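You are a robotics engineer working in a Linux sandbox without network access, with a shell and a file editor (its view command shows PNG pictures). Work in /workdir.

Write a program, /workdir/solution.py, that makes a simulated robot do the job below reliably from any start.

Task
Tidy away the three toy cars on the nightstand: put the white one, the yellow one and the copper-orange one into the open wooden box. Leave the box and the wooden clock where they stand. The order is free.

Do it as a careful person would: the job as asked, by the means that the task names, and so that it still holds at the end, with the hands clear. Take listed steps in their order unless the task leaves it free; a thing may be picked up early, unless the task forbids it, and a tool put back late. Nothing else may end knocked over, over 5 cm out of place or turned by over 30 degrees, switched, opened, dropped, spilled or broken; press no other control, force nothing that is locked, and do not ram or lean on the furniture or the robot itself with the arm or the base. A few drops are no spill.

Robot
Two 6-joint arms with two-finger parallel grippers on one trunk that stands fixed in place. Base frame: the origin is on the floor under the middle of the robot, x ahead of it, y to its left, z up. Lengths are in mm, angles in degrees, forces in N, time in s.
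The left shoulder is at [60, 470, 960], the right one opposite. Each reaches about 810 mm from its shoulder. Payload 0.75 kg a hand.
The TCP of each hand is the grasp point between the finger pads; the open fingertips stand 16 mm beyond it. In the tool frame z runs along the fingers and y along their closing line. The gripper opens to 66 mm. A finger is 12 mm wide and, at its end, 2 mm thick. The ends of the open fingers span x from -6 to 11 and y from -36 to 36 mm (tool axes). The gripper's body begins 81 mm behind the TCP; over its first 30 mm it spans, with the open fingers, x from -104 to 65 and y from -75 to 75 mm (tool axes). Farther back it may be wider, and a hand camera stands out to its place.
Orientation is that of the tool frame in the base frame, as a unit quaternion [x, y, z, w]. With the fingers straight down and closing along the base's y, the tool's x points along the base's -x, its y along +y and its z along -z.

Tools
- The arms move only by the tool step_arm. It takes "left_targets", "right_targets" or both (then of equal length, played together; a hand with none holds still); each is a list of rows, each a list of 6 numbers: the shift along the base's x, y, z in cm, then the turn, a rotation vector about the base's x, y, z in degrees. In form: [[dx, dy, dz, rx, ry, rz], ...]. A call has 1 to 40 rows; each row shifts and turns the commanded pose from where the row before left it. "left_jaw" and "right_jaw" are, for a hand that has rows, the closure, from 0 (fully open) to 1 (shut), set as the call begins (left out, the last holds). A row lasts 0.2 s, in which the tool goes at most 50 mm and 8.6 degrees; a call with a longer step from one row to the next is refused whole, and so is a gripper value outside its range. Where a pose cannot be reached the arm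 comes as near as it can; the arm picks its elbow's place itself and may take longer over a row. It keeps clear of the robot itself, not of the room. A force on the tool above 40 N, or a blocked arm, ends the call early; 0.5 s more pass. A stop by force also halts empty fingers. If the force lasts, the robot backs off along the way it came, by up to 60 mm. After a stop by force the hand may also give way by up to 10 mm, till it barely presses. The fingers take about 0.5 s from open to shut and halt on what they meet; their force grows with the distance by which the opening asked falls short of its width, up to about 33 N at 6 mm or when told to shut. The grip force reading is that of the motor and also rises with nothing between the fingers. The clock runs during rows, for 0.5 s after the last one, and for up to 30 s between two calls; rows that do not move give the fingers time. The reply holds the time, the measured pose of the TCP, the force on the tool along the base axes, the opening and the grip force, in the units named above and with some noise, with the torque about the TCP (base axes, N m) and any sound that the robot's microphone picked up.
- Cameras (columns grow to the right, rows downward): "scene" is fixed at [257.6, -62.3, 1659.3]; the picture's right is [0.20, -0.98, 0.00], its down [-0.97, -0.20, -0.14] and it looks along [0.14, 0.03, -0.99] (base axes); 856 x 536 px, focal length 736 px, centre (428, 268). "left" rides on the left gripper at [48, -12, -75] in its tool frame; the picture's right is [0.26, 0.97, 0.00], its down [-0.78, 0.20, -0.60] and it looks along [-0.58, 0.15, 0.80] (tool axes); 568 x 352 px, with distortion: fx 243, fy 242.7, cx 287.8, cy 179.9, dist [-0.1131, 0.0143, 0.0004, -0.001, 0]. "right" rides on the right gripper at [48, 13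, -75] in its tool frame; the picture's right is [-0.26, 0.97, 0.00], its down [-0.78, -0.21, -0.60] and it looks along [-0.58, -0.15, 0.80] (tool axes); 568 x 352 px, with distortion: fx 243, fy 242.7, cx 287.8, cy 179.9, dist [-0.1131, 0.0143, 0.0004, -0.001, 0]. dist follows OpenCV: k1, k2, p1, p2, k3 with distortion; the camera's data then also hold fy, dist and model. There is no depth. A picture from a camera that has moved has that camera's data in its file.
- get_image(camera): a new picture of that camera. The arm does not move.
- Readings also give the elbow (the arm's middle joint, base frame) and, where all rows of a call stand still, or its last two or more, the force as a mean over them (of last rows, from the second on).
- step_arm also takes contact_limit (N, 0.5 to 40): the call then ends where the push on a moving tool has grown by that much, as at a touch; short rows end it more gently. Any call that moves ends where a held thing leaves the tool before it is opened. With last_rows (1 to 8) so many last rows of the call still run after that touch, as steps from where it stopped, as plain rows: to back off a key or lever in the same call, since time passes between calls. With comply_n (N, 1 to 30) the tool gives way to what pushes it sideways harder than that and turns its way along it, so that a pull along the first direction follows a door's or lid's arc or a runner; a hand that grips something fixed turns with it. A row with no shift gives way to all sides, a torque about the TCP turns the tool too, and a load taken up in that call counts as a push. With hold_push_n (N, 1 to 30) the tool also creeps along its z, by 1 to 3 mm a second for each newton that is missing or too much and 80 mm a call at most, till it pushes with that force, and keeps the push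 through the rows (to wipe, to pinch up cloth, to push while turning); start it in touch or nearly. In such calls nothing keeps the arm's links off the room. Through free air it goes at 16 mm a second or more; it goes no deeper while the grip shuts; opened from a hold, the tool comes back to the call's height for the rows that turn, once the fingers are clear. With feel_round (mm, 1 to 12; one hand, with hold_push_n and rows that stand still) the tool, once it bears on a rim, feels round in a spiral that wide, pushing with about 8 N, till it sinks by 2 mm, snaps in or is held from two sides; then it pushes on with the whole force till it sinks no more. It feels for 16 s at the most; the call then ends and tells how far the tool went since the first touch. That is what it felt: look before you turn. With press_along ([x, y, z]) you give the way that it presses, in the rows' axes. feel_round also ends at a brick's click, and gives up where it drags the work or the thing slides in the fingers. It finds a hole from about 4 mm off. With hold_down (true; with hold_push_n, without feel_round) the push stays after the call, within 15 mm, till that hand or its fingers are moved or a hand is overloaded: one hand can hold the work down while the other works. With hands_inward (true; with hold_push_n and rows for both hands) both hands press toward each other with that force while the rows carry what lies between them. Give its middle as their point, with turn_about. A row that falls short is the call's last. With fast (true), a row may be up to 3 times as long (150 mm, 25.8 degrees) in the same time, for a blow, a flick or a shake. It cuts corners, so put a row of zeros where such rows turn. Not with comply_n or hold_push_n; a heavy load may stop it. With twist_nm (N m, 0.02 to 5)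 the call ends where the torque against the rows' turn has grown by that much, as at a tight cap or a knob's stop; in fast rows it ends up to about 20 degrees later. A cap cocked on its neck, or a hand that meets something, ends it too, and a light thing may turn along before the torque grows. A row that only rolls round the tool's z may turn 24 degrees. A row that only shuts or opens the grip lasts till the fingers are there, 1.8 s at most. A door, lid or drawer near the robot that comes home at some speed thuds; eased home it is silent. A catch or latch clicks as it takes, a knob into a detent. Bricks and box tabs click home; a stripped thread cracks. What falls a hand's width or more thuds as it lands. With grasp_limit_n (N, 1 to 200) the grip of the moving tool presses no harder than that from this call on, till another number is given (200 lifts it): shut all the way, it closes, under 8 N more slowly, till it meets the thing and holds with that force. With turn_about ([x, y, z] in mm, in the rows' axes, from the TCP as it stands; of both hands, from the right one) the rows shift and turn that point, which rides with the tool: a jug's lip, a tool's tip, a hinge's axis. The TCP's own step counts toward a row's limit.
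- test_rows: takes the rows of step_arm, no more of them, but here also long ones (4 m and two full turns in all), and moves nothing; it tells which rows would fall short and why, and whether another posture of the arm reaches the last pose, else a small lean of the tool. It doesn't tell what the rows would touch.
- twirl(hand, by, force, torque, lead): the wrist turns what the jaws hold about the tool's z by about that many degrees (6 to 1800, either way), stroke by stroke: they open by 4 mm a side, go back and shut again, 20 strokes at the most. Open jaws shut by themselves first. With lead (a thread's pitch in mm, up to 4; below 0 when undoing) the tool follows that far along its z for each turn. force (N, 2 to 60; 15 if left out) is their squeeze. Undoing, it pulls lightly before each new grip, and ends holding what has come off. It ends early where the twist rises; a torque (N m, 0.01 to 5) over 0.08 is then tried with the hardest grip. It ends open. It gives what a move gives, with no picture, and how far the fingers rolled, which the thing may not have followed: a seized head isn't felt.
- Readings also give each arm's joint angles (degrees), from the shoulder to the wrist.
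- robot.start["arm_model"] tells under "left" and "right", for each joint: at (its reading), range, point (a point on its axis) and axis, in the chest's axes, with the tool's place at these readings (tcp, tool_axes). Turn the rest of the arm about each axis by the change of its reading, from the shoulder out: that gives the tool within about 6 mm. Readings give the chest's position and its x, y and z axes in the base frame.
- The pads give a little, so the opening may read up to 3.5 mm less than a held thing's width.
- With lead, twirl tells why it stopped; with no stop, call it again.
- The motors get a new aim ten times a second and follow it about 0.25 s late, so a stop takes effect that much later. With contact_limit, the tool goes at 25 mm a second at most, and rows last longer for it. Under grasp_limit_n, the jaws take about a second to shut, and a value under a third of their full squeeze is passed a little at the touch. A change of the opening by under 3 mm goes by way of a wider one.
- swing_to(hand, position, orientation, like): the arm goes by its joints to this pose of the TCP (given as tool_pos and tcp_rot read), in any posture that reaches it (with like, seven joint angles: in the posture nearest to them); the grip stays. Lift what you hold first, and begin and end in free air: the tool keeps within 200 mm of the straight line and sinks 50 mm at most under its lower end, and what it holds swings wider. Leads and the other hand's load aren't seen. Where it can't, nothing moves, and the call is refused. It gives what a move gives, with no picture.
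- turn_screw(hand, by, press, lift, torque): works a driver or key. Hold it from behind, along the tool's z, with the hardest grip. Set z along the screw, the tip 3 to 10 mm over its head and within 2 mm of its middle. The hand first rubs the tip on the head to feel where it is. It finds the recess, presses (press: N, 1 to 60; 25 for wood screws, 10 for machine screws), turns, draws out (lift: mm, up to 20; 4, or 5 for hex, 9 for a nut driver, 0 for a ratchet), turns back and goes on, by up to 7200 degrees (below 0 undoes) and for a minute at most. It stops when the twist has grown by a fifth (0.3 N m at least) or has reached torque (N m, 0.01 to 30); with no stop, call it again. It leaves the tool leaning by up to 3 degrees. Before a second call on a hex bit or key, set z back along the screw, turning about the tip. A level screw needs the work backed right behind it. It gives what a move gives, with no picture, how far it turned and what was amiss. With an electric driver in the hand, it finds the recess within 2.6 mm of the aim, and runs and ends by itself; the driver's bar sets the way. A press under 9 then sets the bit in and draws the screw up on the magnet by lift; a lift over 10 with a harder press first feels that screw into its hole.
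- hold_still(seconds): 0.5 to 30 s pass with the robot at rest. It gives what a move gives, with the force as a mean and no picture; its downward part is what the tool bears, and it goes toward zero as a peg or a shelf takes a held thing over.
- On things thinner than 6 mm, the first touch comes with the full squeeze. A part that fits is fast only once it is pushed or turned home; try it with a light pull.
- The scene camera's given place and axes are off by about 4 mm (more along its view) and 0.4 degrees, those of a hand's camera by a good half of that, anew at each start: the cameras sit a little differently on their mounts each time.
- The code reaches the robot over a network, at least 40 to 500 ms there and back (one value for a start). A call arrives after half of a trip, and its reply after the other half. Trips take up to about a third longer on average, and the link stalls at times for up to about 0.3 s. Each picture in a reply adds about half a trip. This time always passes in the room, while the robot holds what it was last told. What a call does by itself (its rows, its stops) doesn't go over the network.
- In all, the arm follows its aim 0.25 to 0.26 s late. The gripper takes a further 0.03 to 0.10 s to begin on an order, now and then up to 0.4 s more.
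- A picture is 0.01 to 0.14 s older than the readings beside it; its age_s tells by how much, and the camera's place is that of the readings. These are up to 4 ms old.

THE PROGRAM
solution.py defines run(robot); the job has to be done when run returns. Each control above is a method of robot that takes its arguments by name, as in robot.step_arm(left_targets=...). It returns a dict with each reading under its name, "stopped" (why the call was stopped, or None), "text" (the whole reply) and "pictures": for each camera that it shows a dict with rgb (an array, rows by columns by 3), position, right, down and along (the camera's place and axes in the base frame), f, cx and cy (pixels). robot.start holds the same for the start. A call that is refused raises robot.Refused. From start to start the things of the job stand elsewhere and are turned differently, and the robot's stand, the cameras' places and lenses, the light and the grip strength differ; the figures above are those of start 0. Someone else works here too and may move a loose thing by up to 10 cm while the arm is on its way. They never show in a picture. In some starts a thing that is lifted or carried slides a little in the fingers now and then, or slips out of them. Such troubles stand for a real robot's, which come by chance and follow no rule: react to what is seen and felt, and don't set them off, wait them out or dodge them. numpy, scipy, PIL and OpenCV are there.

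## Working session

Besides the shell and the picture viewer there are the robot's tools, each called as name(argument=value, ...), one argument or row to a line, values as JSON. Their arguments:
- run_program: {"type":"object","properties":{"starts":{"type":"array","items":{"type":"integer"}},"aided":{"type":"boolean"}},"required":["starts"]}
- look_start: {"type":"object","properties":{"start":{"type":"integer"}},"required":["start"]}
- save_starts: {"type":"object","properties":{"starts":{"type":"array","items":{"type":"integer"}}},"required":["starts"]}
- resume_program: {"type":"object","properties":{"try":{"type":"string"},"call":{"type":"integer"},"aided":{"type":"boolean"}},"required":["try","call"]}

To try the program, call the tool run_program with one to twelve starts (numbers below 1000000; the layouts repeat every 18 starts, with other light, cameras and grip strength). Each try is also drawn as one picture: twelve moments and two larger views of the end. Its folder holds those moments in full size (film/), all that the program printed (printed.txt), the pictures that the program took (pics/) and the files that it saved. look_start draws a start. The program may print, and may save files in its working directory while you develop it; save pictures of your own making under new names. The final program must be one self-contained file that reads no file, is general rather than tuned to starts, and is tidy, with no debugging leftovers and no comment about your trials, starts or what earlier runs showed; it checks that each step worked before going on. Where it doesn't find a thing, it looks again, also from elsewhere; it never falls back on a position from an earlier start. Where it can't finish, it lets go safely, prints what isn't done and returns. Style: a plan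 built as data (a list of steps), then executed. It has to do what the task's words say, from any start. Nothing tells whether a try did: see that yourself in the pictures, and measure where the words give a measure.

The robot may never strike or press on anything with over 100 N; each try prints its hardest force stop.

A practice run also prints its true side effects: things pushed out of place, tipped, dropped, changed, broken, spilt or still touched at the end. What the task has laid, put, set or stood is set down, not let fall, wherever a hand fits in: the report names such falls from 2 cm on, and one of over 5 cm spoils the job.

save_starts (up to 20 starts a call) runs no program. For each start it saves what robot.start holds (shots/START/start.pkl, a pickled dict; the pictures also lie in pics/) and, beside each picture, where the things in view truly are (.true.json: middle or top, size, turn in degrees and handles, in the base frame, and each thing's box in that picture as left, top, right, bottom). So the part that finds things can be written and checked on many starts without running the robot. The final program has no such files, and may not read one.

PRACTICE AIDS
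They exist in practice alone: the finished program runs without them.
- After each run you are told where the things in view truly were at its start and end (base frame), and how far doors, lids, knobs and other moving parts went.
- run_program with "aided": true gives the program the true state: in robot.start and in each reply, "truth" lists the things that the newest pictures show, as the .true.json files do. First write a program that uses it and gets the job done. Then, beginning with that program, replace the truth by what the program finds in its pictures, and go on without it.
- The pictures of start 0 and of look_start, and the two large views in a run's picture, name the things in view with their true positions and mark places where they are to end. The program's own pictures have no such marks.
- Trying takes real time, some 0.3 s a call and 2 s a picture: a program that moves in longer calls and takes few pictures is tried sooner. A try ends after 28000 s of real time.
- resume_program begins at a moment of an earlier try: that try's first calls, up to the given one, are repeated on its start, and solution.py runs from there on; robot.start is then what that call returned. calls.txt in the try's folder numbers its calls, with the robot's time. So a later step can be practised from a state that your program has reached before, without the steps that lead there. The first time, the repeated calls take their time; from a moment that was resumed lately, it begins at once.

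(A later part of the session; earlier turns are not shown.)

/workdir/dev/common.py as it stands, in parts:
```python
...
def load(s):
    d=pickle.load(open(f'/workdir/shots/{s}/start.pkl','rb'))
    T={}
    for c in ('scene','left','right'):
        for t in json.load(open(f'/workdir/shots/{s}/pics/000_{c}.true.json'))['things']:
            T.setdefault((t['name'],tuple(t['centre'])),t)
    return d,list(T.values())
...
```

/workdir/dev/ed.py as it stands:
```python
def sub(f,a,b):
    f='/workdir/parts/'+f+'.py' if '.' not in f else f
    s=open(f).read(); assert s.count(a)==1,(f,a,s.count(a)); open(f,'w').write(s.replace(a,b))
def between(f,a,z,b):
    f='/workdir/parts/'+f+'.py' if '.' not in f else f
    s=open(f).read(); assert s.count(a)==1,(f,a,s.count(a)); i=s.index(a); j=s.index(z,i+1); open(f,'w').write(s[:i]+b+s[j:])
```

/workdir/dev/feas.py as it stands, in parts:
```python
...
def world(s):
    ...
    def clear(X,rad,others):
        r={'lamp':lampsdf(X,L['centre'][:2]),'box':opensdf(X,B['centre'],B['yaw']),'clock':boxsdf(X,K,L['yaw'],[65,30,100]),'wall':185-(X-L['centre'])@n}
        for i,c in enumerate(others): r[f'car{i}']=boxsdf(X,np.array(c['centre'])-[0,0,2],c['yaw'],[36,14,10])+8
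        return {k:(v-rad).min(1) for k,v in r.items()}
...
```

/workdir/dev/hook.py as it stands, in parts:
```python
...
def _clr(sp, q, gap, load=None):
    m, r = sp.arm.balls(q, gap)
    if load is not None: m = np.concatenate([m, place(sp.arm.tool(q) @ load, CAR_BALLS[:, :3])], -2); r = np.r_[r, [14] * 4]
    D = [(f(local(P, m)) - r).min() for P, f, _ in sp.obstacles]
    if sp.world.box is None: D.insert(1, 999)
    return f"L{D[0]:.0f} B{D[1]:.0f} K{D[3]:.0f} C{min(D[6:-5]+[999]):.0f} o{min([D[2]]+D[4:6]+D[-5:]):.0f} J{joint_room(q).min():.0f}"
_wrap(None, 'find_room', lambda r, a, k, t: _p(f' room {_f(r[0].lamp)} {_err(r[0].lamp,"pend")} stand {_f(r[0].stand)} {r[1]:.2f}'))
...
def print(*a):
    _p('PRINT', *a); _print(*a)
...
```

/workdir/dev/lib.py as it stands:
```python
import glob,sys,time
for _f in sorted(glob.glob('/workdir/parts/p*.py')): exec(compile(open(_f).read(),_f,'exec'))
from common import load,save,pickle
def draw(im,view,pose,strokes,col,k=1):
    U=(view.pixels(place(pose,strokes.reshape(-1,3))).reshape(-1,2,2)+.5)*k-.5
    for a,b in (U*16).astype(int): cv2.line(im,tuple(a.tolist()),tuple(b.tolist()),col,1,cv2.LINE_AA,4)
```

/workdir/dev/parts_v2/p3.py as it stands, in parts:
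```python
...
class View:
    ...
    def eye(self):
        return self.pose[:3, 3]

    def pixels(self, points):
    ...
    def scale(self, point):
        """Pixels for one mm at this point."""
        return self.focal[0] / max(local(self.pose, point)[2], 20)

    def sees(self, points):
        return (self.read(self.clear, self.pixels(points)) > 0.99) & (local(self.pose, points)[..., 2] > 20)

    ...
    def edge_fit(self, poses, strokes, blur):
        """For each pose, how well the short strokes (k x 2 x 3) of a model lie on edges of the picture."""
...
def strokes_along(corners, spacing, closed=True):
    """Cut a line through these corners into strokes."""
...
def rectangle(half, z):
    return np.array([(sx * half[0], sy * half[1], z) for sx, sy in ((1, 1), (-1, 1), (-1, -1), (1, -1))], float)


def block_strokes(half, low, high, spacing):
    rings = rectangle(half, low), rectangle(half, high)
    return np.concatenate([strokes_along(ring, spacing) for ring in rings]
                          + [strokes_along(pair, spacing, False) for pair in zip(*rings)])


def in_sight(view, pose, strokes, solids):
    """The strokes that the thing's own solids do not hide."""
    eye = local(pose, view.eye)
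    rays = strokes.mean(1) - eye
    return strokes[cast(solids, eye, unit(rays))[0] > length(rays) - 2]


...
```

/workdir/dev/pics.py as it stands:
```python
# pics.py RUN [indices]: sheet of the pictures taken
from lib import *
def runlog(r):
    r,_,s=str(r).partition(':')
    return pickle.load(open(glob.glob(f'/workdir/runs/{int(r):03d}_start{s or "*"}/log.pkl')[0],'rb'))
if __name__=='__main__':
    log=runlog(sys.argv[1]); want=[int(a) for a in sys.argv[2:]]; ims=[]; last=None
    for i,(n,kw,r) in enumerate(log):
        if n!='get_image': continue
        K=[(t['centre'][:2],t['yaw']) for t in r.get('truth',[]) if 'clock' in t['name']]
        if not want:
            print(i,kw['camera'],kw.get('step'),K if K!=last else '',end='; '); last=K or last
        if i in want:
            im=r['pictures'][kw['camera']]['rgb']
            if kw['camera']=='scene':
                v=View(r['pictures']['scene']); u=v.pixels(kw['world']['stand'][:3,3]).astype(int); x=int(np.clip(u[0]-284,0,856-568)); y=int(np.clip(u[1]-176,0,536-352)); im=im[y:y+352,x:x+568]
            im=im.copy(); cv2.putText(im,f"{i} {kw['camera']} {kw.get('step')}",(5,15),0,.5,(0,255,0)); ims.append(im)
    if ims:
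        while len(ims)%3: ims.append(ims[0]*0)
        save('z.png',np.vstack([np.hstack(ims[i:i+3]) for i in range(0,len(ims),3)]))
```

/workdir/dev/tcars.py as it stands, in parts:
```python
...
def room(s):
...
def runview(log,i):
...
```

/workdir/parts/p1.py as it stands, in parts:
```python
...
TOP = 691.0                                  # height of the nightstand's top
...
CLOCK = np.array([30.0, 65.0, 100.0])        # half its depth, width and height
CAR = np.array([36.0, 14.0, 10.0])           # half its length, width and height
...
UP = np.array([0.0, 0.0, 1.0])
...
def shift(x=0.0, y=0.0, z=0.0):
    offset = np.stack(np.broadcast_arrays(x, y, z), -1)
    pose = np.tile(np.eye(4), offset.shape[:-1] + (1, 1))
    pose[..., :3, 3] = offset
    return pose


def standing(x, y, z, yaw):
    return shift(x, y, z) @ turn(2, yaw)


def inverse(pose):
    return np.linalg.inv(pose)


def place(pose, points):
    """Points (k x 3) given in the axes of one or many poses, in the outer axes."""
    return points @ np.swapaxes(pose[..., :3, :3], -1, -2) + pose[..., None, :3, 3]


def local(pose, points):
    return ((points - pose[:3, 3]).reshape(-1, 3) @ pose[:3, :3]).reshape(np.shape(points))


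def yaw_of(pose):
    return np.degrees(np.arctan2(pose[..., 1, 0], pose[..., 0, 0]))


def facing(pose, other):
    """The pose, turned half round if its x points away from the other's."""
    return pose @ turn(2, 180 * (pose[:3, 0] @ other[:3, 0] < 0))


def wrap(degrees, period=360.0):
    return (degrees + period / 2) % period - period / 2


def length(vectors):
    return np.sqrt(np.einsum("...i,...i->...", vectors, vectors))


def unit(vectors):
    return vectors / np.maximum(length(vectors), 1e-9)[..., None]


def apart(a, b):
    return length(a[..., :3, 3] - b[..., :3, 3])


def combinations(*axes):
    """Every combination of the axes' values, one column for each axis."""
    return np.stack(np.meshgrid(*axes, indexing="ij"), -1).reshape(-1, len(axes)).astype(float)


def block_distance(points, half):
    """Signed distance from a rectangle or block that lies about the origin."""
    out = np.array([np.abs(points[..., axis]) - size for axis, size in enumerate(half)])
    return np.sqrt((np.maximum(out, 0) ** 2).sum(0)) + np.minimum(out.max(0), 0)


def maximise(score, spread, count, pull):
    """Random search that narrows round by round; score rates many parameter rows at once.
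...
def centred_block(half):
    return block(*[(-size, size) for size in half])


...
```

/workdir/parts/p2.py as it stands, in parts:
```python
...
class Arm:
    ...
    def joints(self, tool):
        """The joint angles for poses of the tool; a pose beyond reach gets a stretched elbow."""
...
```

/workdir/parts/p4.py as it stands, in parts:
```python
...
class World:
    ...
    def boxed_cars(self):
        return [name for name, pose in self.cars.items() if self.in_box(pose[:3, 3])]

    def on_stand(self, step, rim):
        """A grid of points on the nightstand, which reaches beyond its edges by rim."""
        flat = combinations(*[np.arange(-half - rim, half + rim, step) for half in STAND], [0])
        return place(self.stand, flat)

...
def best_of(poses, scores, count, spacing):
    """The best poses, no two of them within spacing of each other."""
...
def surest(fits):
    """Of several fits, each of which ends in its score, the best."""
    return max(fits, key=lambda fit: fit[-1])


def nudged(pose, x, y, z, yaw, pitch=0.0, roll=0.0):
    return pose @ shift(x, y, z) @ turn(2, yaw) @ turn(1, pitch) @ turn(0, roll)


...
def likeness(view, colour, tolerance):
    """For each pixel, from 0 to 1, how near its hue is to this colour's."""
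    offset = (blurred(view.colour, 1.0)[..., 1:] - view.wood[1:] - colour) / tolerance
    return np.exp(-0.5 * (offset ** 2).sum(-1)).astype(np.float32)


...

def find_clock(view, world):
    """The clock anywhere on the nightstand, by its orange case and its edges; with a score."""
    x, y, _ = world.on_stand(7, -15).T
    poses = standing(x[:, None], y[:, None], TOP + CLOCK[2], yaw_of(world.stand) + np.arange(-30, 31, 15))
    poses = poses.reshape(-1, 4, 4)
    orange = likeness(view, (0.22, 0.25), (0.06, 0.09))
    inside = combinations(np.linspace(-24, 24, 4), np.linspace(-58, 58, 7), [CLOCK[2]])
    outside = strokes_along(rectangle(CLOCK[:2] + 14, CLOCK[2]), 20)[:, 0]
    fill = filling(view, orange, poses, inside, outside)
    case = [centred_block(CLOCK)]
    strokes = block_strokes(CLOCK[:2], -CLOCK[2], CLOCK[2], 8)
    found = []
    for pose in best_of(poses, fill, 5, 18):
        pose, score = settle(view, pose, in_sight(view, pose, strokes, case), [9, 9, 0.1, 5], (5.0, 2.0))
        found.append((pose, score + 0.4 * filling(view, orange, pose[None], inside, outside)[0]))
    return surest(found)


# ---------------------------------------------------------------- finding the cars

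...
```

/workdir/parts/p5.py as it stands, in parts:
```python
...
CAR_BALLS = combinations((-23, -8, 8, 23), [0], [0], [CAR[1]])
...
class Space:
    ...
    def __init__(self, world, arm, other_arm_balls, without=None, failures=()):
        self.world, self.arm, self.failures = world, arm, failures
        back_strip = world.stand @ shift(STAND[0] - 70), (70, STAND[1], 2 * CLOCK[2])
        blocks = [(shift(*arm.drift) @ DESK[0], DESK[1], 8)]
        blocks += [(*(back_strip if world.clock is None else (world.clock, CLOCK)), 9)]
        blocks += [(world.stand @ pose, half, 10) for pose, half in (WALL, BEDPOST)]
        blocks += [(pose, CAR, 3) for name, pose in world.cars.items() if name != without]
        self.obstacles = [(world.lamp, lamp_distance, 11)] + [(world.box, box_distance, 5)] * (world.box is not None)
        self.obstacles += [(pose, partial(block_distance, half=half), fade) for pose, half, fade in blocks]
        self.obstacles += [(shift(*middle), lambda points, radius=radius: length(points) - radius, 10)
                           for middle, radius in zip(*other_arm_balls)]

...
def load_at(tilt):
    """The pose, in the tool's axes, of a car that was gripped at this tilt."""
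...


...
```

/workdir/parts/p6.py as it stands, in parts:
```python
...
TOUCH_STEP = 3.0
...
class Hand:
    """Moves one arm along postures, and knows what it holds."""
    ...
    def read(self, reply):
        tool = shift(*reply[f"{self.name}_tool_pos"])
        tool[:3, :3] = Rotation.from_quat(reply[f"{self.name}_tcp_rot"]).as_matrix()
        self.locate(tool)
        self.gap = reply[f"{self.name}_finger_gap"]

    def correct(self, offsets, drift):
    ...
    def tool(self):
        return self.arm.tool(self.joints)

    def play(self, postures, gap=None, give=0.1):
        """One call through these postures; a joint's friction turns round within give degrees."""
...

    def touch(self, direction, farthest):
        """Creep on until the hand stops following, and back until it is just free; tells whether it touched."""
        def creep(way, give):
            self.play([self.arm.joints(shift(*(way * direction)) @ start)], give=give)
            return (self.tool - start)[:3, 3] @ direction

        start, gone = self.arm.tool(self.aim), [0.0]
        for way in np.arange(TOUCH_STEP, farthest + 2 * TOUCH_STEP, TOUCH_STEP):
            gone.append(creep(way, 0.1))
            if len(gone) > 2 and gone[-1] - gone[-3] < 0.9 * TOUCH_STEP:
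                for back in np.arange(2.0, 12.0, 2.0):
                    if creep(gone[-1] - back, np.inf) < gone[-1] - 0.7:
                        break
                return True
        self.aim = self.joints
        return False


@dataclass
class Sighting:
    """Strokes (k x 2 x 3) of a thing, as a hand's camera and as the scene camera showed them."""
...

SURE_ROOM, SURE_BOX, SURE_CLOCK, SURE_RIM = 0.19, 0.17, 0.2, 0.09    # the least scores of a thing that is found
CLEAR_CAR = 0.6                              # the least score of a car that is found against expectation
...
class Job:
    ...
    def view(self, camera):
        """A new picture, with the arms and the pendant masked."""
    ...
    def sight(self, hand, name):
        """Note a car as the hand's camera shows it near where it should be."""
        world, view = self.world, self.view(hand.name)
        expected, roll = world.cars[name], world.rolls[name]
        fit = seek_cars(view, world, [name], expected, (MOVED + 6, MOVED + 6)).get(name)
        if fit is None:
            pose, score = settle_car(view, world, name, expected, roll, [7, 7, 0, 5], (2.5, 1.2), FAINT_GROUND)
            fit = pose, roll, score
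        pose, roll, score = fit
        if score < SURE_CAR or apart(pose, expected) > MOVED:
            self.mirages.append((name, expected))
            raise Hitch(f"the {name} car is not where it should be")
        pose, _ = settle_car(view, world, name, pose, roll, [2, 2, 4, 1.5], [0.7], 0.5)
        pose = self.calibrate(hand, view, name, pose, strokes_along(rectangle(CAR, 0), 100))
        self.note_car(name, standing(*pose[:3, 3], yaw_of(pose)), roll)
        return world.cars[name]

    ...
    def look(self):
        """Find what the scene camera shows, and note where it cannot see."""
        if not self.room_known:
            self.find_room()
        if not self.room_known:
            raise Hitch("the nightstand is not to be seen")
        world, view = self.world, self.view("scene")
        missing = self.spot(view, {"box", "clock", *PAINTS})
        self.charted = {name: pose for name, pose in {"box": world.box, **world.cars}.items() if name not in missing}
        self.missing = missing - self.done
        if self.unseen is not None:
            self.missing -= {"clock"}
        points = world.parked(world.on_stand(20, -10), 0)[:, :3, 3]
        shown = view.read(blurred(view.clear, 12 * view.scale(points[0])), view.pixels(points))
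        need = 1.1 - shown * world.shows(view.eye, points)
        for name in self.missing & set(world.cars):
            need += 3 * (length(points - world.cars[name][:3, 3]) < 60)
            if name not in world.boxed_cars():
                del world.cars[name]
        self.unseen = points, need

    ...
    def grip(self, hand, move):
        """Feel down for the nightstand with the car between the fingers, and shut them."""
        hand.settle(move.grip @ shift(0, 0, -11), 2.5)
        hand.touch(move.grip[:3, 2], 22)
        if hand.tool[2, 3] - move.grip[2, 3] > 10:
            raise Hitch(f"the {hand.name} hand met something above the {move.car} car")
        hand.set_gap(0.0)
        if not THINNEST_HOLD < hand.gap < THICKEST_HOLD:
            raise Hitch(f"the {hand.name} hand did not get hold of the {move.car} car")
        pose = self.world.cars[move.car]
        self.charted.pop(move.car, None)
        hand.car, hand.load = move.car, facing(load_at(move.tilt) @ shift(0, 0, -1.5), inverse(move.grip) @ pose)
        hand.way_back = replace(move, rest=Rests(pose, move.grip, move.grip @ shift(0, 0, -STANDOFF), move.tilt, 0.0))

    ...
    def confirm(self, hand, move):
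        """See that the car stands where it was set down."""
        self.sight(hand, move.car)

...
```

View /workdir/dev/z.png

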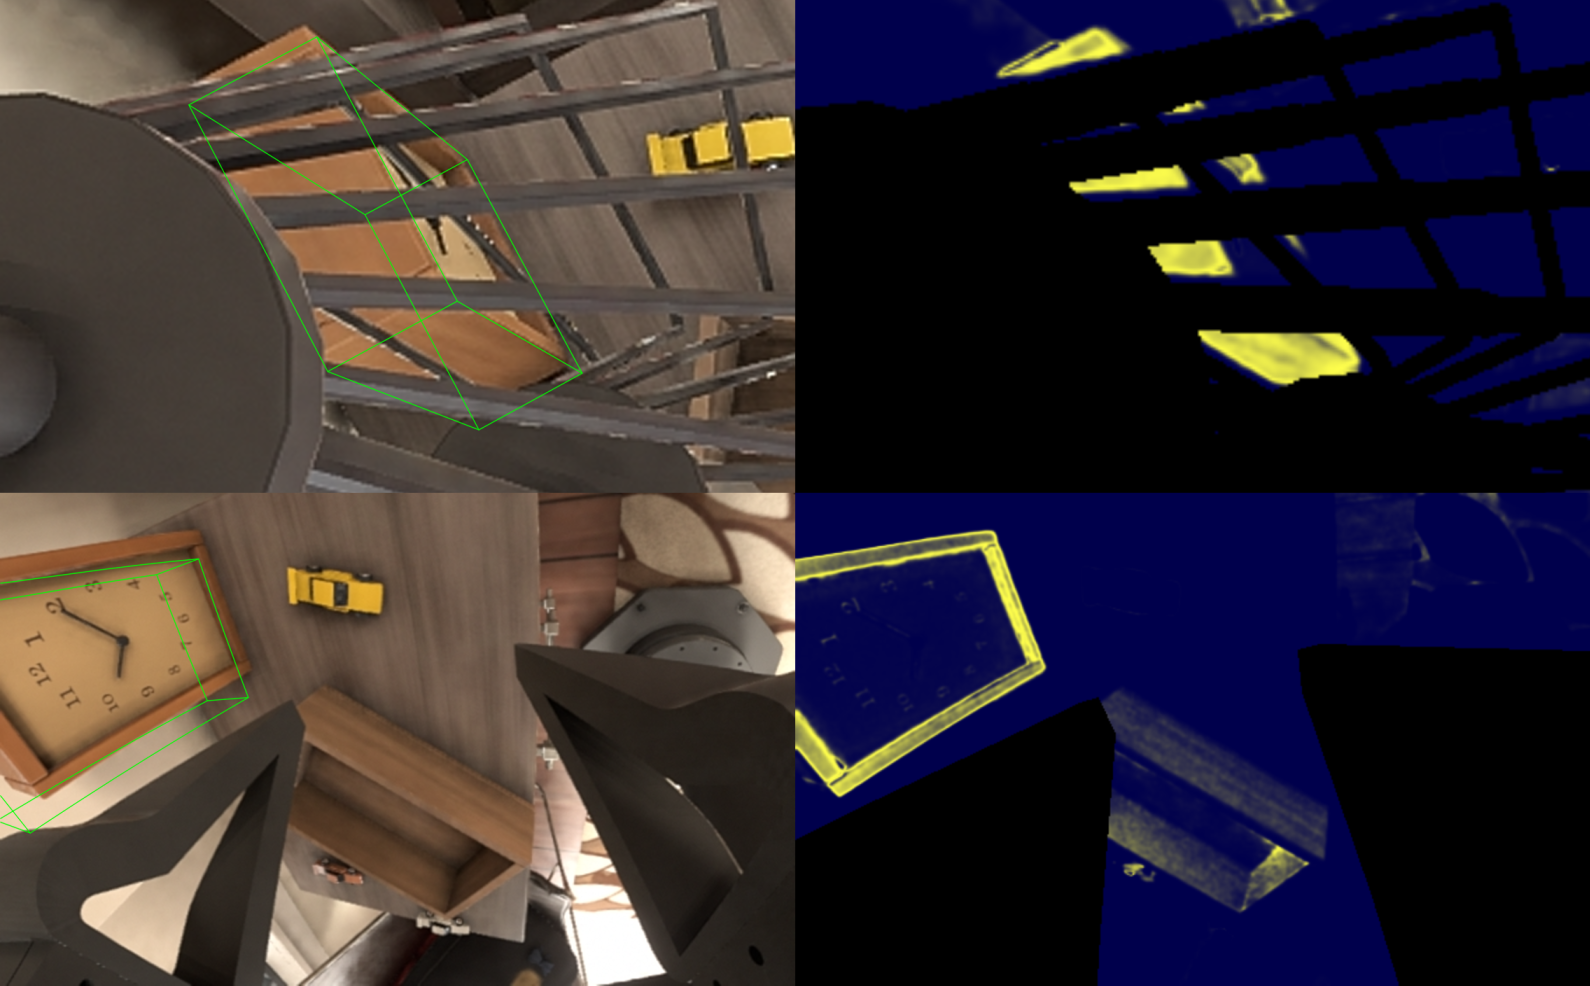

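```bash
cd /workdir/dev && export OMP_NUM_THREADS=1 OPENBLAS_NUM_THREADS=1 && cp -r ../parts parts_v3 && python - <<'E'
from ed import *
between('p4','def find_clock(view, world):','# ---------------------------------------------------------------- finding the cars','''def clock_faces():
    """Points on the clock's front, sides and top, and the outward normal at each."""
    points, normals = [], []
    for axis, side in ((0, -1), (1, -1), (1, 1), (2, 1)):
        marks = [np.linspace(4 - half, half - 4, round(half / 9) + 1) for half in CLOCK]
        marks[axis] = [side * CLOCK[axis]]
        points.append(combinations(*marks))
        normals.append(np.tile(side * np.eye(3)[axis], (len(points[-1]), 1)))
    return np.vstack(points), np.vstack(normals)


def find_clock(view, world):
    """The clock anywhere on the nightstand, by its orange case, its tan dial and its edges; with a score."""
    def fill(poses, some=slice(None)):
        eyes = place(inverse(poses), view.eye[None])
        shown = np.maximum((unit(eyes - points[some]) * normals[some]).sum(-1), 0)
        votes = view.read(colours, view.pixels(place(poses, points[some])))
        return 4 * (shown * np.where(on_dial[some], votes[..., 1], votes[..., 0])).mean(1)

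    points, normals = clock_faces()
    on_dial = block_distance(points[:, 1:], CLOCK[1:]) < -9
    orange, tan = likeness(view, (0.23, 0.28), (0.06, 0.09)), likeness(view, (0.055, 0.22), (0.04, 0.07))
    colours = (2 * np.dstack([orange, np.maximum(orange, tan)]) - 1) * view.clear[..., None]
    x, y, _ = world.on_stand(10, -15).T
    poses = standing(x[:, None], y[:, None], TOP + CLOCK[2], yaw_of(world.stand) + np.arange(-30, 31, 15))
    poses, strokes, found = poses.reshape(-1, 4, 4), block_strokes(CLOCK[:2], -CLOCK[2], CLOCK[2], 8), []
    for pose in best_of(poses, fill(poses, slice(None, None, 3)), 5, 18):
        def score(rows):
            tries = nudged(pose, *rows.T)
            return fill(tries) + 0.5 * view.edge_fit(tries, edges, 2.5 * view.scale(pose[:3, 3]))

        edges = in_sight(view, pose, strokes, [centred_block(CLOCK)])
        row, best = maximise(score, [9, 9, 0, 6], count=96, pull=0.002)
        found.append((nudged(pose, *row), best))
    return surest(found)


''')
E
cat > tclock.py <<'E'
from tcars import *
TR={}
for s in range(36):
    for t in load(s)[1]:
        if 'clock' in t['name']: TR[s%18]=t
TR[9]=dict(centre=[699,173,791],yaw=-45)
def rp(P,sc,lay):
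    t=TR.get(lay)
    return f'{sc:5.2f} '+(f"err {np.round(P[:2,3]-t['centre'][:2])} {wrap(yaw_of(P)-t['yaw']-90,180):4.0f}" if t else f'at {P[:2,3].round()}')
def a(s):
    v,w,T=room(s); t0=time.time(); P,sc=find_clock(v,w)
    return f'{s:3d} '+rp(P,sc,s%18)+f' in stand {local(w.stand,P[:3,3])[:2].round()} {wrap(yaw_of(P)-yaw_of(w.stand)):.0f} t {time.time()-t0:.1f}'
def b(x):
    R,i=x; log=LOGS[R]; v,w,T=runview(log,i); P,sc=find_clock(v,w); kw=log[i][1]
    return f"{R} {i:3d} {kw['camera'][0]} {kw['step'][:8]:8} "+rp(P,sc,int(R.split(':')[1])%18)+(' inview' if any('clock' in t['name'] for t in T) else '')
if __name__=='__main__':
    from multiprocessing import Pool
    cv2.setNumThreads(1); print(sorted(TR))
    if len(sys.argv)>1:
        LOGS={R:runlog(R) for R in sys.argv[1:]}
        for R,l in LOGS.items():
            for n,kw,r in l:
                for t in r.get('truth') or []:
                    if 'clock' in t['name']: TR[int(R.split(':')[1])%18]=t
        jobs=[(R,i) for R,l in LOGS.items() for i,(n,kw,r) in enumerate(l) if n=='get_image' and kw.get('world') and kw['world']['box'] is not None]
        for o in Pool(2).imap(b,jobs): print(o,flush=True)
    else:
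        for o in Pool(2).imap(a,range(36)): print(o,flush=True)
E
python tclock.py; python tclock.py 8:9 8:7 7:0 7:13
```

```text
[1, 2, 3, 4, 5, 7, 8, 9, 10, 11, 12, 13, 14, 15, 16, 17]
  0  0.56 at [ 603. -372.] in stand [  92. -197.] -0 t 1.1
  1  0.89 err [-1.  7.]   -1 in stand [ 156. -165.] -0 t 1.1
  2  0.24 err [-7.  2.]   -1 in stand [  91. -191.] -0 t 1.0
  3  0.46 err [-5. -9.]   -3 in stand [ 106. -192.] -3 t 1.0
  4  0.58 err [-5.  7.]   -0 in stand [ 148. -224.] -0 t 1.0
  5  0.31 err [ 1. -1.]  -10 in stand [ 158. -148.] -10 t 0.9
  6  0.63 at [ 668. -305.] in stand [ 147. -132.] -1 t 1.0
  7  0.74 err [-5.  5.]   -0 in stand [ 154. -162.] -0 t 1.0
  8  0.42 err [ 3. -2.]    1 in stand [ 158. -146.] 1 t 1.1
  9  0.22 err [ 9. -2.]   -0 in stand [ 108. -196.] -0 t 1.1
 10  0.08 err [  9. -13.]    1 in stand [ 111. -196.] 1 t 0.9
 11  0.55 err [-2. -6.]    1 in stand [ 104. -195.] 1 t 1.1
 12  0.57 err [-8.  4.]    1 in stand [ 152. -145.] -0 t 1.1
 13 -0.02 err [3. 6.]    3 in stand [ 157. -159.] 3 t 1.0
 14  0.73 err [ 3. -2.]    2 in stand [ 159. -224.] 2 t 0.9
 15  0.68 err [1. 5.]    1 in stand [ 156. -136.] 1 t 1.0
 16  0.05 err [ 15. -22.]  -19 in stand [ 120. -217.] -19 t 1.1
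 17  0.06 err [ -6. -16.]    2 in stand [  98. -210.] 2 t 1.1
 18  0.91 at [ 608. -375.] in stand [  87. -194.] 0 t 1.1
 19  0.57 err [-9.  4.]   -0 in stand [ 149. -165.] -0 t 0.9
 20  0.16 err [ 58. -35.]  -37 in stand [ 146. -223.] -37 t 1.1
 21  0.10 err [-10.   5.]   -1 in stand [ 106. -193.] -0 t 1.1
 22  0.23 err [13.  8.]   -3 in stand [ 154. -223.] -3 t 1.0
 23  0.40 err [16.  7.]   -2 in stand [ 157. -151.] -2 t 1.0
 24  0.29 at [ 677. -317.] in stand [ 159. -131.] -4 t 1.0
 25  0.23 err [8. 5.]    4 in stand [ 157. -171.] 3 t 0.8
 26  0.10 err [-13.  29.]    7 in stand [ 145. -116.] 6 t 0.9
 27  0.95 err [4. 5.]    1 in stand [ 108. -192.] 1 t 1.0
 28  0.10 err [-7. 12.]   -4 in stand [ 108. -183.] -3 t 0.8
 29  0.13 err [ 18. -54.]    1 in stand [ 125. -249.] 1 t 1.0
 30  0.79 err [18.  6.]   -0 in stand [ 155. -145.] -0 t 0.8
 31  0.20 err [62. -6.]   27 in stand [-168. -190.] -52 t 1.0
 32 -0.01 err [ 26. -27.]   15 in stand [ 184. -260.] 15 t 0.9
 33  0.59 err [-14.   6.]    0 in stand [ 153. -132.] 0 t 1.1
 34  0.88 err [3. 1.]   -1 in stand [ 112. -193.] -1 t 1.0
 35  0.53 err [1. 7.]    1 in stand [  99. -196.] 1 t 1.0
[1, 2, 3, 4, 5, 7, 8, 9, 10, 11, 12, 13, 14, 15, 16, 17]
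8:9  13 r peek      0.90 err [ 11. -11.]    5 inview
8:9  23 s look      0.14 err [ 9. -2.]   -1
8:9  29 l choose_g  0.00 err [-157. -234.]  -30
8:9  31 l close_in  0.00 err [-172. -220.]  -30
8:9  46 s look      0.13 err [ 2. 19.]   15
8:9  53 l choose_g  0.00 err [-145. -249.]  -30
8:9  55 l close_in  0.00 err [-145. -249.]  -30
8:9  71 l choose_p  0.00 err [-187. -206.]   -0 inview
8:9  89 l confirm   0.00 err [-392.   39.]   28 inview
8:9  93 s look      0.13 err [-16.  26.]   15
8:9 101 l choose_g  0.00 err [-203. -196.]   -4 inview
8:9 105 l close_in  0.00 err [-184. -204.]   -0 inview
8:9 122 l choose_p  0.01 err [-346.   53.]   -3 inview
8:9 140 l confirm   0.01 err [-309.  -33.]  -31 inview
8:9 145 s look      0.06 err [-70.  67.]   18
8:7  14 r choose_g  0.00 err [-334.  -96.]  -30 inview
8:7  16 r close_in  0.00 err [-334.  -96.]  -30 inview
8:7  34 r choose_p  0.05 err [-98. 399.]  -14 inview
8:7  53 r confirm   0.01 err [-146.  410.]   33 inview
8:7  56 s look      0.73 err [-5.  5.]    1 inview
8:7  60 l choose_g  0.00 err [-334.  -96.]  -30 inview
8:7  62 l close_in  0.00 err [-334.  -96.]  -30 inview
8:7  78 l check_lo  0.00 err [-334.  -96.]  -30 inview
8:7  95 l confirm   0.00 err [-334.  -96.]  -30 inview
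8:7  98 s look      0.73 err [-5.  5.]    0 inview
8:7 103 r choose_g  0.00 err [-333.  -16.]  -31 inview
8:7 105 r close_in  0.00 err [-334.  -96.]  -30 inview
8:7 121 r choose_p  0.01 err [-175.  233.]   14 inview
8:7 140 r confirm   0.02 err [-147.  255.]  -12 inview
8:7 143 s look      0.73 err [-5.  5.]    0 inview
8:7 147 r choose_g  0.26 err [9. 3.]  -10 inview
8:7 149 r close_in  0.12 err [ 1. -2.]   12 inview
8:7 163 r choose_p  0.00 err [-83. 223.]   13 inview
8:7 182 r confirm   0.00 err [-334.  -96.]  -30 inview
8:7 187 s look      0.73 err [-5.  5.]    0 inview
8:7 191 r peek      0.00 err [-334.   15.]   31 inview
7:0  11 r choose_g  0.13 err [ 18. -16.]   -2 inview
7:0  13 r close_in  0.09 err [ 3. -8.]  -15 inview
7:0  27 r choose_p  0.00 err [-263.  -70.]  -30 inview
7:0  42 r confirm   0.02 err [-253.  298.]   14 inview
7:0  45 s look      0.54 err [-1.  1.]    1 inview
7:0  51 r choose_g  0.02 err [-61. 141.]   15 inview
7:0  53 r close_in  0.00 err [-263.  -72.]  -30 inview
7:0  69 r choose_p  0.00 err [-262.    8.]   -0 inview
7:0  84 r confirm   0.01 err [-222.  282.]   30 inview
7:0  87 s look      0.57 err [-0.  0.]    1 inview
7:0  91 l choose_g  0.00 err [-261.  -69.]  -30 inview
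7:0  93 l close_in  0.00 err [-267.  -74.]  -30 inview
7:0 104 l check_lo  0.00 err [-267.  -34.]  -30 inview
7:0 114 l confirm   0.00 err [-267.    6.]  -30 inview
7:0 117 s look      0.37 err [0. 0.]    0 inview
7:0 123 r choose_g  0.00 err [-267.  -74.]  -30
7:0 125 r close_in  0.00 err [-264.  -73.]  -30
7:0 142 r choose_p  0.04 err [-278.  333.]   34 inview
7:0 158 r confirm   0.03 err [-265.  372.]    2 inview
7:0 161 s look      0.61 err [-1.  0.]    1 inview
7:13  11 r choose_g  0.00 err [-331.  -99.]  -16 inview
7:13  13 r close_in  0.06 err [ 8. -1.]    4 inview
7:13  28 r choose_p  0.02 err [-270.  383.]   29 inview
7:13  41 r confirm   0.00 err [-341.  -35.]  -30 inview
7:13  45 s look      0.47 err [3. 6.]   -3 inview
7:13  50 r choose_g  0.07 err [-23. -37.]    2
7:13  52 r close_in  0.00 err [-331.  -29.]  -30
7:13  67 r check_lo  0.01 err [-326.  -45.]  -30 inview
7:13  81 r confirm   0.01 err [-330.  -93.]  -31 inview
7:13  83 s look      0.54 err [3. 6.]   -3 inview
7:13  87 r choose_g  0.06 err [ 3. 44.]  -15 inview
7:13  89 r close_in  0.01 err [-21.  63.]   16 inview
7:13 102 s look      0.50 err [1. 7.]    1 inview
7:13 106 r choose_g  0.15 err [ -4. -25.]  -12 inview
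7:13 108 r close_in  0.05 err [-32. -80.]  -30 inview
7:13 119 r choose_p  0.12 err [ 12. -21.]   17 inview
7:13 131 r confirm   0.28 err [  9. -30.]    3 inview
7:13 135 s look      0.49 err [-1.  8.]   -1 inview
7:13 139 l choose_g  0.31 err [ 33. -31.]  -26 inview
7:13 141 l close_in  0.01 err [ 10. -40.]  -30 inview
7:13 153 l check_lo -0.00 err [-331. -109.]  -30 inview
7:13 166 l confirm   0.00 err [-332.  -29.]  -15 inview
7:13 169 s look      0.54 err [3. 6.]   -3 inview
7:13 174 r choose_g  0.02 err [-340.  315.]   33
7:13 176 r close_in  0.00 err [-331.  246.]   28
7:13 191 s look      0.50 err [-1.  8.]   -1 inview
7:13 196 r choose_g  0.01 err [-331.  208.]   30
7:13 198 r close_in  0.00 err [-332. -111.]  -30
7:13 210 r check_lo  0.03 err [  7. -12.]  -12 inview
7:13 222 r confirm   0.03 err [ -4. -62.]   -2 inview
7:13 224 s look      0.50 err [2. 7.]   -3 inview
7:13 229 r choose_g  0.01 err [ -0. 165.]   -2 inview
7:13 231 r close_in  0.02 err [ 13. 118.]   31 inview
7:13 236 s look      0.49 err [2. 7.]   -3 inview
7:13 241 r choose_g  0.08 err [  8. -32.]  -32 inview
7:13 243 r close_in  0.00 err [-339.  -95.]   33 inview
7:13 254 r choose_p  0.10 err [  8. -38.]  -13 inview
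7:13 267 r confirm   0.39 err [ 16. -48.]  -27 inview
7:13 271 s look      0.49 err [-0.  7.]    0 inview
```

```bash
cd /workdir && grep -h "touch " runs/00[78]*/trace.txt | cut -c17-200; cd dev; python - <<'E'
from pics import *
log=runlog('8:9')
for i in range(31,40):
    n,kw,r=log[i]
    if n!='get_image': print(i,n,len(kw.get('left_targets',[])),np.round(np.sum(kw.get('left_targets',[[0]*6]),0),2),r['left_tool_pos'],r['left_force'])
E
```

```text
]    touch True z 707.2 steps [ 2.5  2.9  3.6  2.4  0.5  0.2 -0. ] Fz [ 7.  7.  8.  8.  8. 18. 26. 10.]
]    touch True z 720.5 steps [ 2.5  3.4  3.3  1.8  1.   0.7 -0.1] Fz [ 6.  7.  7.  7.  6.  9. 12.  5.]
]    touch True z 709.7 steps [2.9 2.8 2.7 1.5 0.  0. ] Fz [ 8.  7.  8.  7. 11. 11.  5.]
]    touch True z 720.1 steps [ 2.7  0.8  3.6  4.   1.1 -0.2  0. ] Fz [ 4.  6.  5.  6.  5.  8. 10.  1.]
]    touch True z 712.0 steps [2.3 0.4 0.8 0. ] Fz [ 7.  7. 11. 13.  6.]
]    touch True z 718.0 steps [ 1.5  0.2 -0.1] Fz [6. 6. 8. 6.]
]    touch True z 706.3 steps [2.6 4.  3.3 0.9 0.8 0. ] Fz [ 8.  8.  7.  8.  9. 12.  3.]
]    touch True z 721.4 steps [ 1.8  3.2  4.4  3.1  2.2  0.1 -0.1] Fz [ 4.  5.  7.  6.  7.  6. 10.  4.]
]    touch True z 709.8 steps [2.6 2.4 4.  1.2 0.1 0. ] Fz [ 8.  8.  8.  7. 12. 20.  8.]
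]    touch True z 719.3 steps [ 3.9  3.1  2.8  1.  -0.1  0. ] Fz [ 6.  6.  8.  6.  8. 10.  5.]
]    touch True z 709.1 steps [ 3.3  4.2  1.2 -0.2  0. ] Fz [ 5.  6.  7. 10. 13.  6.]
]    touch True z 714.6 steps [ 2.7  3.3  2.5  1.3  3.   1.1  0.1 -0.1] Fz [ 6.  7.  6.  6. 12. 12. 15. 21.  4.]
]    touch True z 709.5 steps [ 3.2  1.7  0.3 -0.1] Fz [ 8.  8. 16. 28. 12.]
]    touch True z 709.4 steps [2.4 0.2 0. ] Fz [ 8. 12. 20. 11.]
]    touch True z 723.1 steps [3.1 3.1 1.3 0.5 0.3] Fz [ 9.  8.  7. 10. 11.  4.]
]    touch True z 710.6 steps [3.1 2.5 1.2 0.5 0. ] Fz [ 7.  8.  9.  9. 16.  8.]
]    touch True z 710.2 steps [ 3.1  3.1  1.9  3.5  0.2 -0.1  0.1] Fz [ 7.  8.  7.  6.  8. 11. 13.  2.]
]    touch True z 709.1 steps [2.8 3.6 0.2 0.1 0. ] Fz [ 6.  6.  7.  8. 11.  5.]
]    touch True z 709.2 steps [4.1 1.7 0.  0. ] Fz [ 6.  7.  7. 13.  6.]
]    touch True z 708.3 steps [2.7 3.1 3.2 1.2 0.7 0. ] Fz [ 6.  7.  8.  6. 11. 18.  6.]
]    touch True z 709.6 steps [ 2.6  1.9  0.2 -0. ] Fz [ 9.  7. 10. 16. 10.]
]    touch True z 721.1 steps [ 3.  -0.1  0.1  0.8] Fz [ 7.  8.  9. 10. -1.]
]    touch True z 710.0878051565776 steps [ 2.6  3.5  0.5 -0.  -0.  -0.1 -0.1  0.1 -0.1] Fz [ 5.  5.  5. 10. 12.  5.  5.  6.  3.  3.]
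]    touch True z 722.6066890197474 steps [ 3.2  3.5  2.4  1.   0.   0.  -0.1  0.   0.1 -0.2] Fz [ 8.  6.  7.  7.  9. 12.  2.  0. -3. -4. -5.]
]    touch True z 706.715735193955 steps [ 3.8  1.9  3.   1.5  0.7  0.1 -0.1 -0.  -0.6 -0.5] Fz [ 7.  8.  6.  7. 10. 12.  3. -1. -3. -4. -5.]
]    touch True z 706.9556463486396 steps [ 2.   4.1  2.1  2.2  0.5  0.   0.   0.   0.  -0.2  0. ] Fz [ 6.  6.  6.  7.  7.  9. 12.  0. -2. -4. -3. -4.]
]    touch True z 710.9802694638098 steps [ 3.3  1.4  0.9  0.1 -0.1 -0.1 -0.4 -0.6] Fz [10.  8. 14. 19.  4. -0. -4. -8. -8.]
]    touch True z 722.3013214919963 steps [ 3.   3.1  2.3  0.9 -0.1  0.7  0.9  0.5  0.7  0.2] Fz [ 9.  9.  9.  9. 11. 14. -0. -3. -4. -5. -8.]
]    touch True z 710.5211767244623 steps [ 2.7  1.5  1.2  0.2 -0.2 -0.3 -1.5] Fz [10. 10. 13. 21.  7. -0. -5. -8.]
]    touch True z 718.0894367885289 steps [3.1 3.6 2.8 2.4 0.  0.3 0.1 0.2 0.  1.2] Fz [ 9.  8.  8.  8.  9. 10.  2. -1. -4. -2. -6.]
]    touch True z 715.4356785675486 steps [ 2.1  1.5  0.2 -0.2 -0.1 -0.   0.2 -0.6] Fz [  7.   6.  16.  25.   6.  -4.  -6. -10. -13.]
]    touch True z 722.5405631174351 steps [ 4.8  2.7  2.2  2.4  0.7  1.1  0.1 -0.1  0.   0.  -0.1] Fz [ 5.  6.  8.  6.  6.  9. 12.  3.  1. -1. -2. -6.]
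]    touch True z 710.5291881457829 steps [ 3.   2.5  2.2  1.   4.4  3.5  0.8  1.5 -0.8] Fz [ 7.  8.  8.  9. 12.  9.  8. 11. 11. -1.]
]    touch True z 718.6663747465252 steps [ 3.7  2.1  2.7  3.1  0.5  0.4 -0.1 -0.1 -0.1  0.1 -0.3] Fz [ 8.  7.  8.  8.  8. 11. 16.  4. -1. -3. -5. -8.]
32 step_arm 5 [-0.3  -0.34 -1.16  0.24 -0.16 -0.19] [258.9, 363.3, 720.0] [1.0, 1.7, 7.4]
33 step_arm 2 [ 0.74 -0.29 -0.07 -0.37 -0.86  0.15] [262.5, 360.9, 718.3] [-5.9, 2.7, 9.0]
34 step_arm 1 [-0.07 -0.07 -0.28  0.01  0.    0.  ] [262.6, 360.8, 716.2] [-3.2, 2.9, 8.4]
35 step_arm 1 [-0.07 -0.07 -0.28  0.01  0.    0.  ] [261.5, 359.4, 713.1] [-4.6, 2.9, 9.2]
36 step_arm 1 [-0.07 -0.07 -0.28  0.01  0.    0.  ] [260.9, 358.2, 710.4] [-4.6, 3.1, 11.2]
37 step_arm 1 [-0.07 -0.07 -0.28  0.01  0.    0.  ] [261.4, 358.0, 710.3] [-4.7, 5.9, 25.5]
38 step_arm 1 [-0.07 -0.07 -0.28  0.01  0.    0.  ] [262.7, 357.1, 710.5] [-0.1, -3.2, 0.4]
39 hold_still 0 [0 0 0 0 0 0] [262.4, 357.4, 710.5] [2.3, -0.3, 3.2]
```

```bash
cd /workdir/dev && export OMP_NUM_THREADS=1 OPENBLAS_NUM_THREADS=1 && python - <<'E'
from ed import *
sub('p5','''        self.obstacles += [(shift(*middle), lambda points, radius=radius: length(points) - radius, 10)
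                           for middle, radius in zip(*other_arm_balls)]''','''        balls = [*zip(*other_arm_balls), *[(arm.shoulder + height * UP, 78) for height in (-70, 15)]]
        self.obstacles += [(shift(*middle), lambda points, radius=radius: length(points) - radius, 10)
                           for middle, radius in balls]''')
between('p6','    def touch(self, direction, farthest):','@dataclass\nclass Sighting','''    def touch(self, direction, farthest):
        """Creep down until the hand stops following, and ease off the pressure; tells whether it touched."""
        def creep(way, give):
            self.play([self.arm.joints(shift(*(way * direction)) @ start)], give=give)
            return (self.tool - start)[:3, 3] @ direction

        start, gone, pushes = self.arm.tool(self.aim), [0.0], [self.push]
        for way in np.arange(TOUCH_STEP, farthest + 2 * TOUCH_STEP, TOUCH_STEP):
            gone.append(creep(way, 0.1))
            stalled = len(gone) > 2 and gone[-1] - gone[-3] < 0.9 * TOUCH_STEP
            pressing = gone[-1] - gone[-2] < TOUCH_STEP / 2 and self.push > max(np.median(pushes), 7) + 7
            pushes.append(self.push)
            if stalled or pressing:
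                creep(gone[-1] - 2 * TOUCH_STEP, np.inf)
                return True
        self.aim = self.joints
        return False


''')
sub('p6','''        self.gap = reply[f"{self.name}_finger_gap"]
''','''        self.gap, self.push = reply[f"{self.name}_finger_gap"], reply[f"{self.name}_force"][2]
''')
sub('p6','facing(load_at(move.tilt) @ shift(0, 0, -1.5), inverse','facing(load_at(move.tilt), inverse')
sub('p6','strokes_along(rectangle(CAR, 0), 100))','strokes_along(rectangle(CAR[[1, 1]], 0), 100))')
sub('p6','''            self.mirages.append((name, expected))
''','''            self.mirages += [] if name in world.boxed_cars() else [(name, expected)]
''')
sub('p6','''        """See that the car stands where it was set down."""
        self.sight(hand, move.car)''','''        """See that the car stands where it was set down; if that is out of view, the next look has to show it."""
        if hand.own_view.sees(local(hand.tool, place(self.world.cars[move.car], CAR_BALLS[:, :3]))).all():
            self.sight(hand, move.car)''')
sub('p6','''        self.missing = missing - self.done
        if self.unseen is not None:
            self.missing -= {"clock"}
''','''        self.missing = missing - self.done - (set() if world.clock is None else {"clock"})
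''')
sub('p6','0.19, 0.17, 0.2, 0.09','0.19, 0.17, 0.35, 0.09')
sub('hook.py','C{min(D[6:-5]+[999]):.0f} o{min([D[2]]+D[4:6]+D[-5:]):.0f}','C{min(D[6:-7]+[999]):.0f} o{min([D[2]]+D[4:6]+D[-7:]):.0f}')
E
cat tplan.py | head -70; grep -n "confirm" ../runs/00[78]*/trace.txt | wc -l
python - <<'E'
from pics import *
for R in ('7:0','7:13','8:7','8:9'):
    log=runlog(R); st=log[0][2]
    for i,(n,kw,r) in enumerate(log):
        if n=='get_image' and kw['step']=='confirm':
            h=kw['camera']; H=Hand(type('R',(),{'start':st}),h); tool=kw['hands'][h]['tool']
            name=min(kw['world']['cars'],key=lambda n:apart(kw['world']['cars'][n],tool))
            p=local(tool,place(kw['world']['cars'][name],CAR_BALLS[:,:3]))
            print(R,i,name,H.own_view.sees(p).astype(int),H.own_view.pixels(p).round().tolist())
E
```

```text
from lib import *
CLK={0:(666,-320),1:(616,-400),6:(666,-330),9:(680,90)}
def J(d,h): return np.delete(d[h+'_joint angles'],2)*([-1,1,1,-1,1,-1] if h=='left' else 1)
def true_world(s):
    d,T=load(s); g=lambda n:[t for t in T if n in t['name']]
    L=g('pend')[0]; B=g('box')[0]; K=g('clock'); K=K[0]['centre'] if K else [*CLK[s%18],791]
    St=standing(*L['centre'][:2],TOP,L['yaw']+90)@shift(-10,-49)
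    w=World(standing(*L['centre'][:2],0,0),St,standing(*B['centre'][:2],TOP,B['yaw']),standing(*K[:2],TOP+100,L['yaw']+90))
    w.cars={f'c{i}':standing(*c['centre'][:2],TOP+10,c['yaw']) for i,c in enumerate(g('toy'))}
    return d,w
def clr(sp,q,gap,load=None):
    m,r=sp.arm.balls(q,gap)
    if load is not None: m=np.concatenate([m,place(sp.arm.tool(q)@load,CAR_BALLS[:,:3])],-2); r=np.r_[r,[14]*4]
    D=[(f(local(P,m))-r).min() for P,f,_ in sp.obstacles]
    return f"L{D[0]:.0f} B{D[1]:.0f} K{D[3]:.0f} C{min(D[6:-5]+[999]):.0f} o{min([D[2]]+D[4:6]+D[-5:]):.0f} J{joint_room(q).min():.0f}"
def one(s):
    d,w=true_world(s); arms={h:Arm(h,d) for h in('left','right')}; out=[f'=== {s} box {w.box[:2,3]} {yaw_of(w.box):.0f}']
    park={'left':np.array([0,-35,125,0,88,0.]),'right':np.array([-30,-35,125,0,88,0.])}
    oth={'left':'right','right':'left'}
    S=lambda h,wo=None:Space(w,arms[h],arms[oth[h]].bulk(park[oth[h]]),wo)
    for it in range(7):
        todo=[n for n,c in w.cars.items() if not w.in_box(c[:3,3])]
        if not todo: break
        t0=time.time()
        inb={h:box_rests(S(h)) for h in arms}; t1=time.time()
        later=Rests(*[np.concatenate(x) for x in zip(*[vars(r).values() for r in inb.values()])])
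        if len(later.costs)==0: out.append('  STUCK'); break
        ex=crowding(later.spots,later,len(todo)-1)+0*later.costs; nl=len(inb['left'].costs)
        inb['left'].costs+=ex[:nl]; inb['right'].costs+=ex[nl:]
        G={(n,h):grips(S(h,n),w.cars[n]) for n in todo for h in arms}
        def moves(R,tag):
            for (n,h),(gt,gc) in G.items():
                if not len(R[h].costs): continue
                tot=gc.min(1)[:,None]+R[h].costs_after(TILTS); i,j=np.unravel_index(tot.argmin(),tot.shape)
                yield tot.min(),n,h,i,gt[i,gc[i].argmin()],R[h][j],tag
        mv=list(moves(inb,'BOX')); m=min(mv,key=lambda m:m[0]); t2=time.time()
        floor=min(r.costs.min(initial=99) for r in inb.values())
        if m[0]>floor+.35:
            mv+=list(moves(relay_rests({h:S(h) for h in arms},inb),'rel')); m=min(mv,key=lambda m:m[0])
        t3=time.time(); cost,n,h,ti,grip,rest,tag=m
        if not np.isfinite(cost): out.append('  STUCK'); break
        a=arms[h]; sp=S(h,n); load=load_at(TILTS[ti])
        ang=lambda T,c:np.round((np.degrees(np.arcsin(T[2,0]/np.hypot(T[2,0],T[2,2]))),np.degrees(np.arcsin(T[2,1])),wrap(np.degrees(np.arctan2(T[1,1],T[0,1]))-90-yaw_of(c),180))).astype(int)
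        car2=rest.spots
        o=f"  {n}{w.cars[n][:2,3].round().astype(int)} {h[0]} {tag} {cost:.2f}/{floor:.2f} {ang(grip,w.cars[n])}->{ang(rest.tools,car2)[:2]} at {(local(w.box,car2[:3,3]) if tag=='BOX' else car2[:3,3])[:2].round().astype(int)} {wrap(yaw_of(car2)-yaw_of(w.box),180):.0f}"
        o+=' |grip '+clr(sp,a.joints(grip@shift(0,0,-np.arange(0,61,10.))),PICK_GAP)
        o+=' |rest '+clr(sp,a.joints(shift(0,0,np.array([0,12.]))@rest.tools),REST_GAP,load)
        if ROUTES:
          for tag,q0,q1,gap,ld,spp,lg in(('carry',a.joints(shift(0,0,25)@grip),a.joints(rest.hovers),28,load,sp,False),('down',a.joints(rest.hovers),a.joints(shift(0,0,18)@rest.tools),28,load,sp,True)):
            p=spp.route(q0,q1,gap,ld,lg)
            o+=f' |{tag} '+('NONE' if p is None else clr(spp,p,gap,ld)+f' {spp.risk(p,gap,ld,lg).max():.2f}')
        out.append(o+(f" t {t1-t0:.0f} {t2-t1:.0f} {t3-t2:.0f} {time.time()-t3:.0f}"))
        w.cars[n]=car2
    return '\n'.join(out)
ROUTES='-r' in sys.argv
if __name__=='__main__':
    from multiprocessing import Pool
    for o in Pool(2).imap(one,[int(a) for a in sys.argv[1:] if a!='-r'] or range(18)): print(o,flush=True)
16
7:0 42 yellow [1 1 1 1] [[301.0, 134.0], [304.0, 153.0], [308.0, 174.0], [311.0, 194.0]]
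7:0 84 white [1 1 1 1] [[281.0, 105.0], [287.0, 125.0], [292.0, 146.0], [297.0, 165.0]]
7:0 114 copper [1 1 1 1] [[282.0, 134.0], [289.0, 115.0], [296.0, 92.0], [304.0, 67.0]]
7:0 158 copper [1 1 1 1] [[281.0, 188.0], [276.0, 170.0], [270.0, 149.0], [264.0, 130.0]]
7:13 41 yellow [1 1 1 1] [[294.0, 122.0], [299.0, 142.0], [305.0, 163.0], [310.0, 183.0]]
7:13 81 white [1 1 1 1] [[288.0, 136.0], [281.0, 114.0], [274.0, 88.0], [266.0, 62.0]]
7:13 131 white [0 0 1 1] [[227.0, -40.0], [239.0, -12.0], [249.0, 13.0], [257.0, 32.0]]
7:13 166 copper [1 1 1 1] [[295.0, 76.0], [289.0, 98.0], [284.0, 118.0], [279.0, 135.0]]
7:13 222 copper [1 1 1 1] [[276.0, 64.0], [284.0, 90.0], [291.0, 116.0], [298.0, 137.0]]
7:13 267 copper [1 1 1 1] [[159.0, 1.0], [178.0, 25.0], [195.0, 47.0], [207.0, 63.0]]
8:7 53 white [1 1 1 1] [[255.0, 159.0], [259.0, 178.0], [263.0, 199.0], [267.0, 219.0]]
8:7 95 copper [1 1 1 1] [[279.0, 135.0], [285.0, 110.0], [292.0, 82.0], [299.0, 56.0]]
8:7 140 copper [1 1 0 0] [[232.0, 21.0], [222.0, 3.0], [210.0, -22.0], [195.0, -51.0]]
8:7 182 yellow [0 0 0 0] [[365.0, -10.0], [367.0, -32.0], [370.0, -63.0], [374.0, -102.0]]
8:9 89 white [1 1 1 1] [[275.0, 5.0], [270.0, 32.0], [265.0, 57.0], [261.0, 78.0]]
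8:9 140 yellow [1 1 1 1] [[250.0, 110.0], [246.0, 131.0], [242.0, 153.0], [239.0, 173.0]]
```

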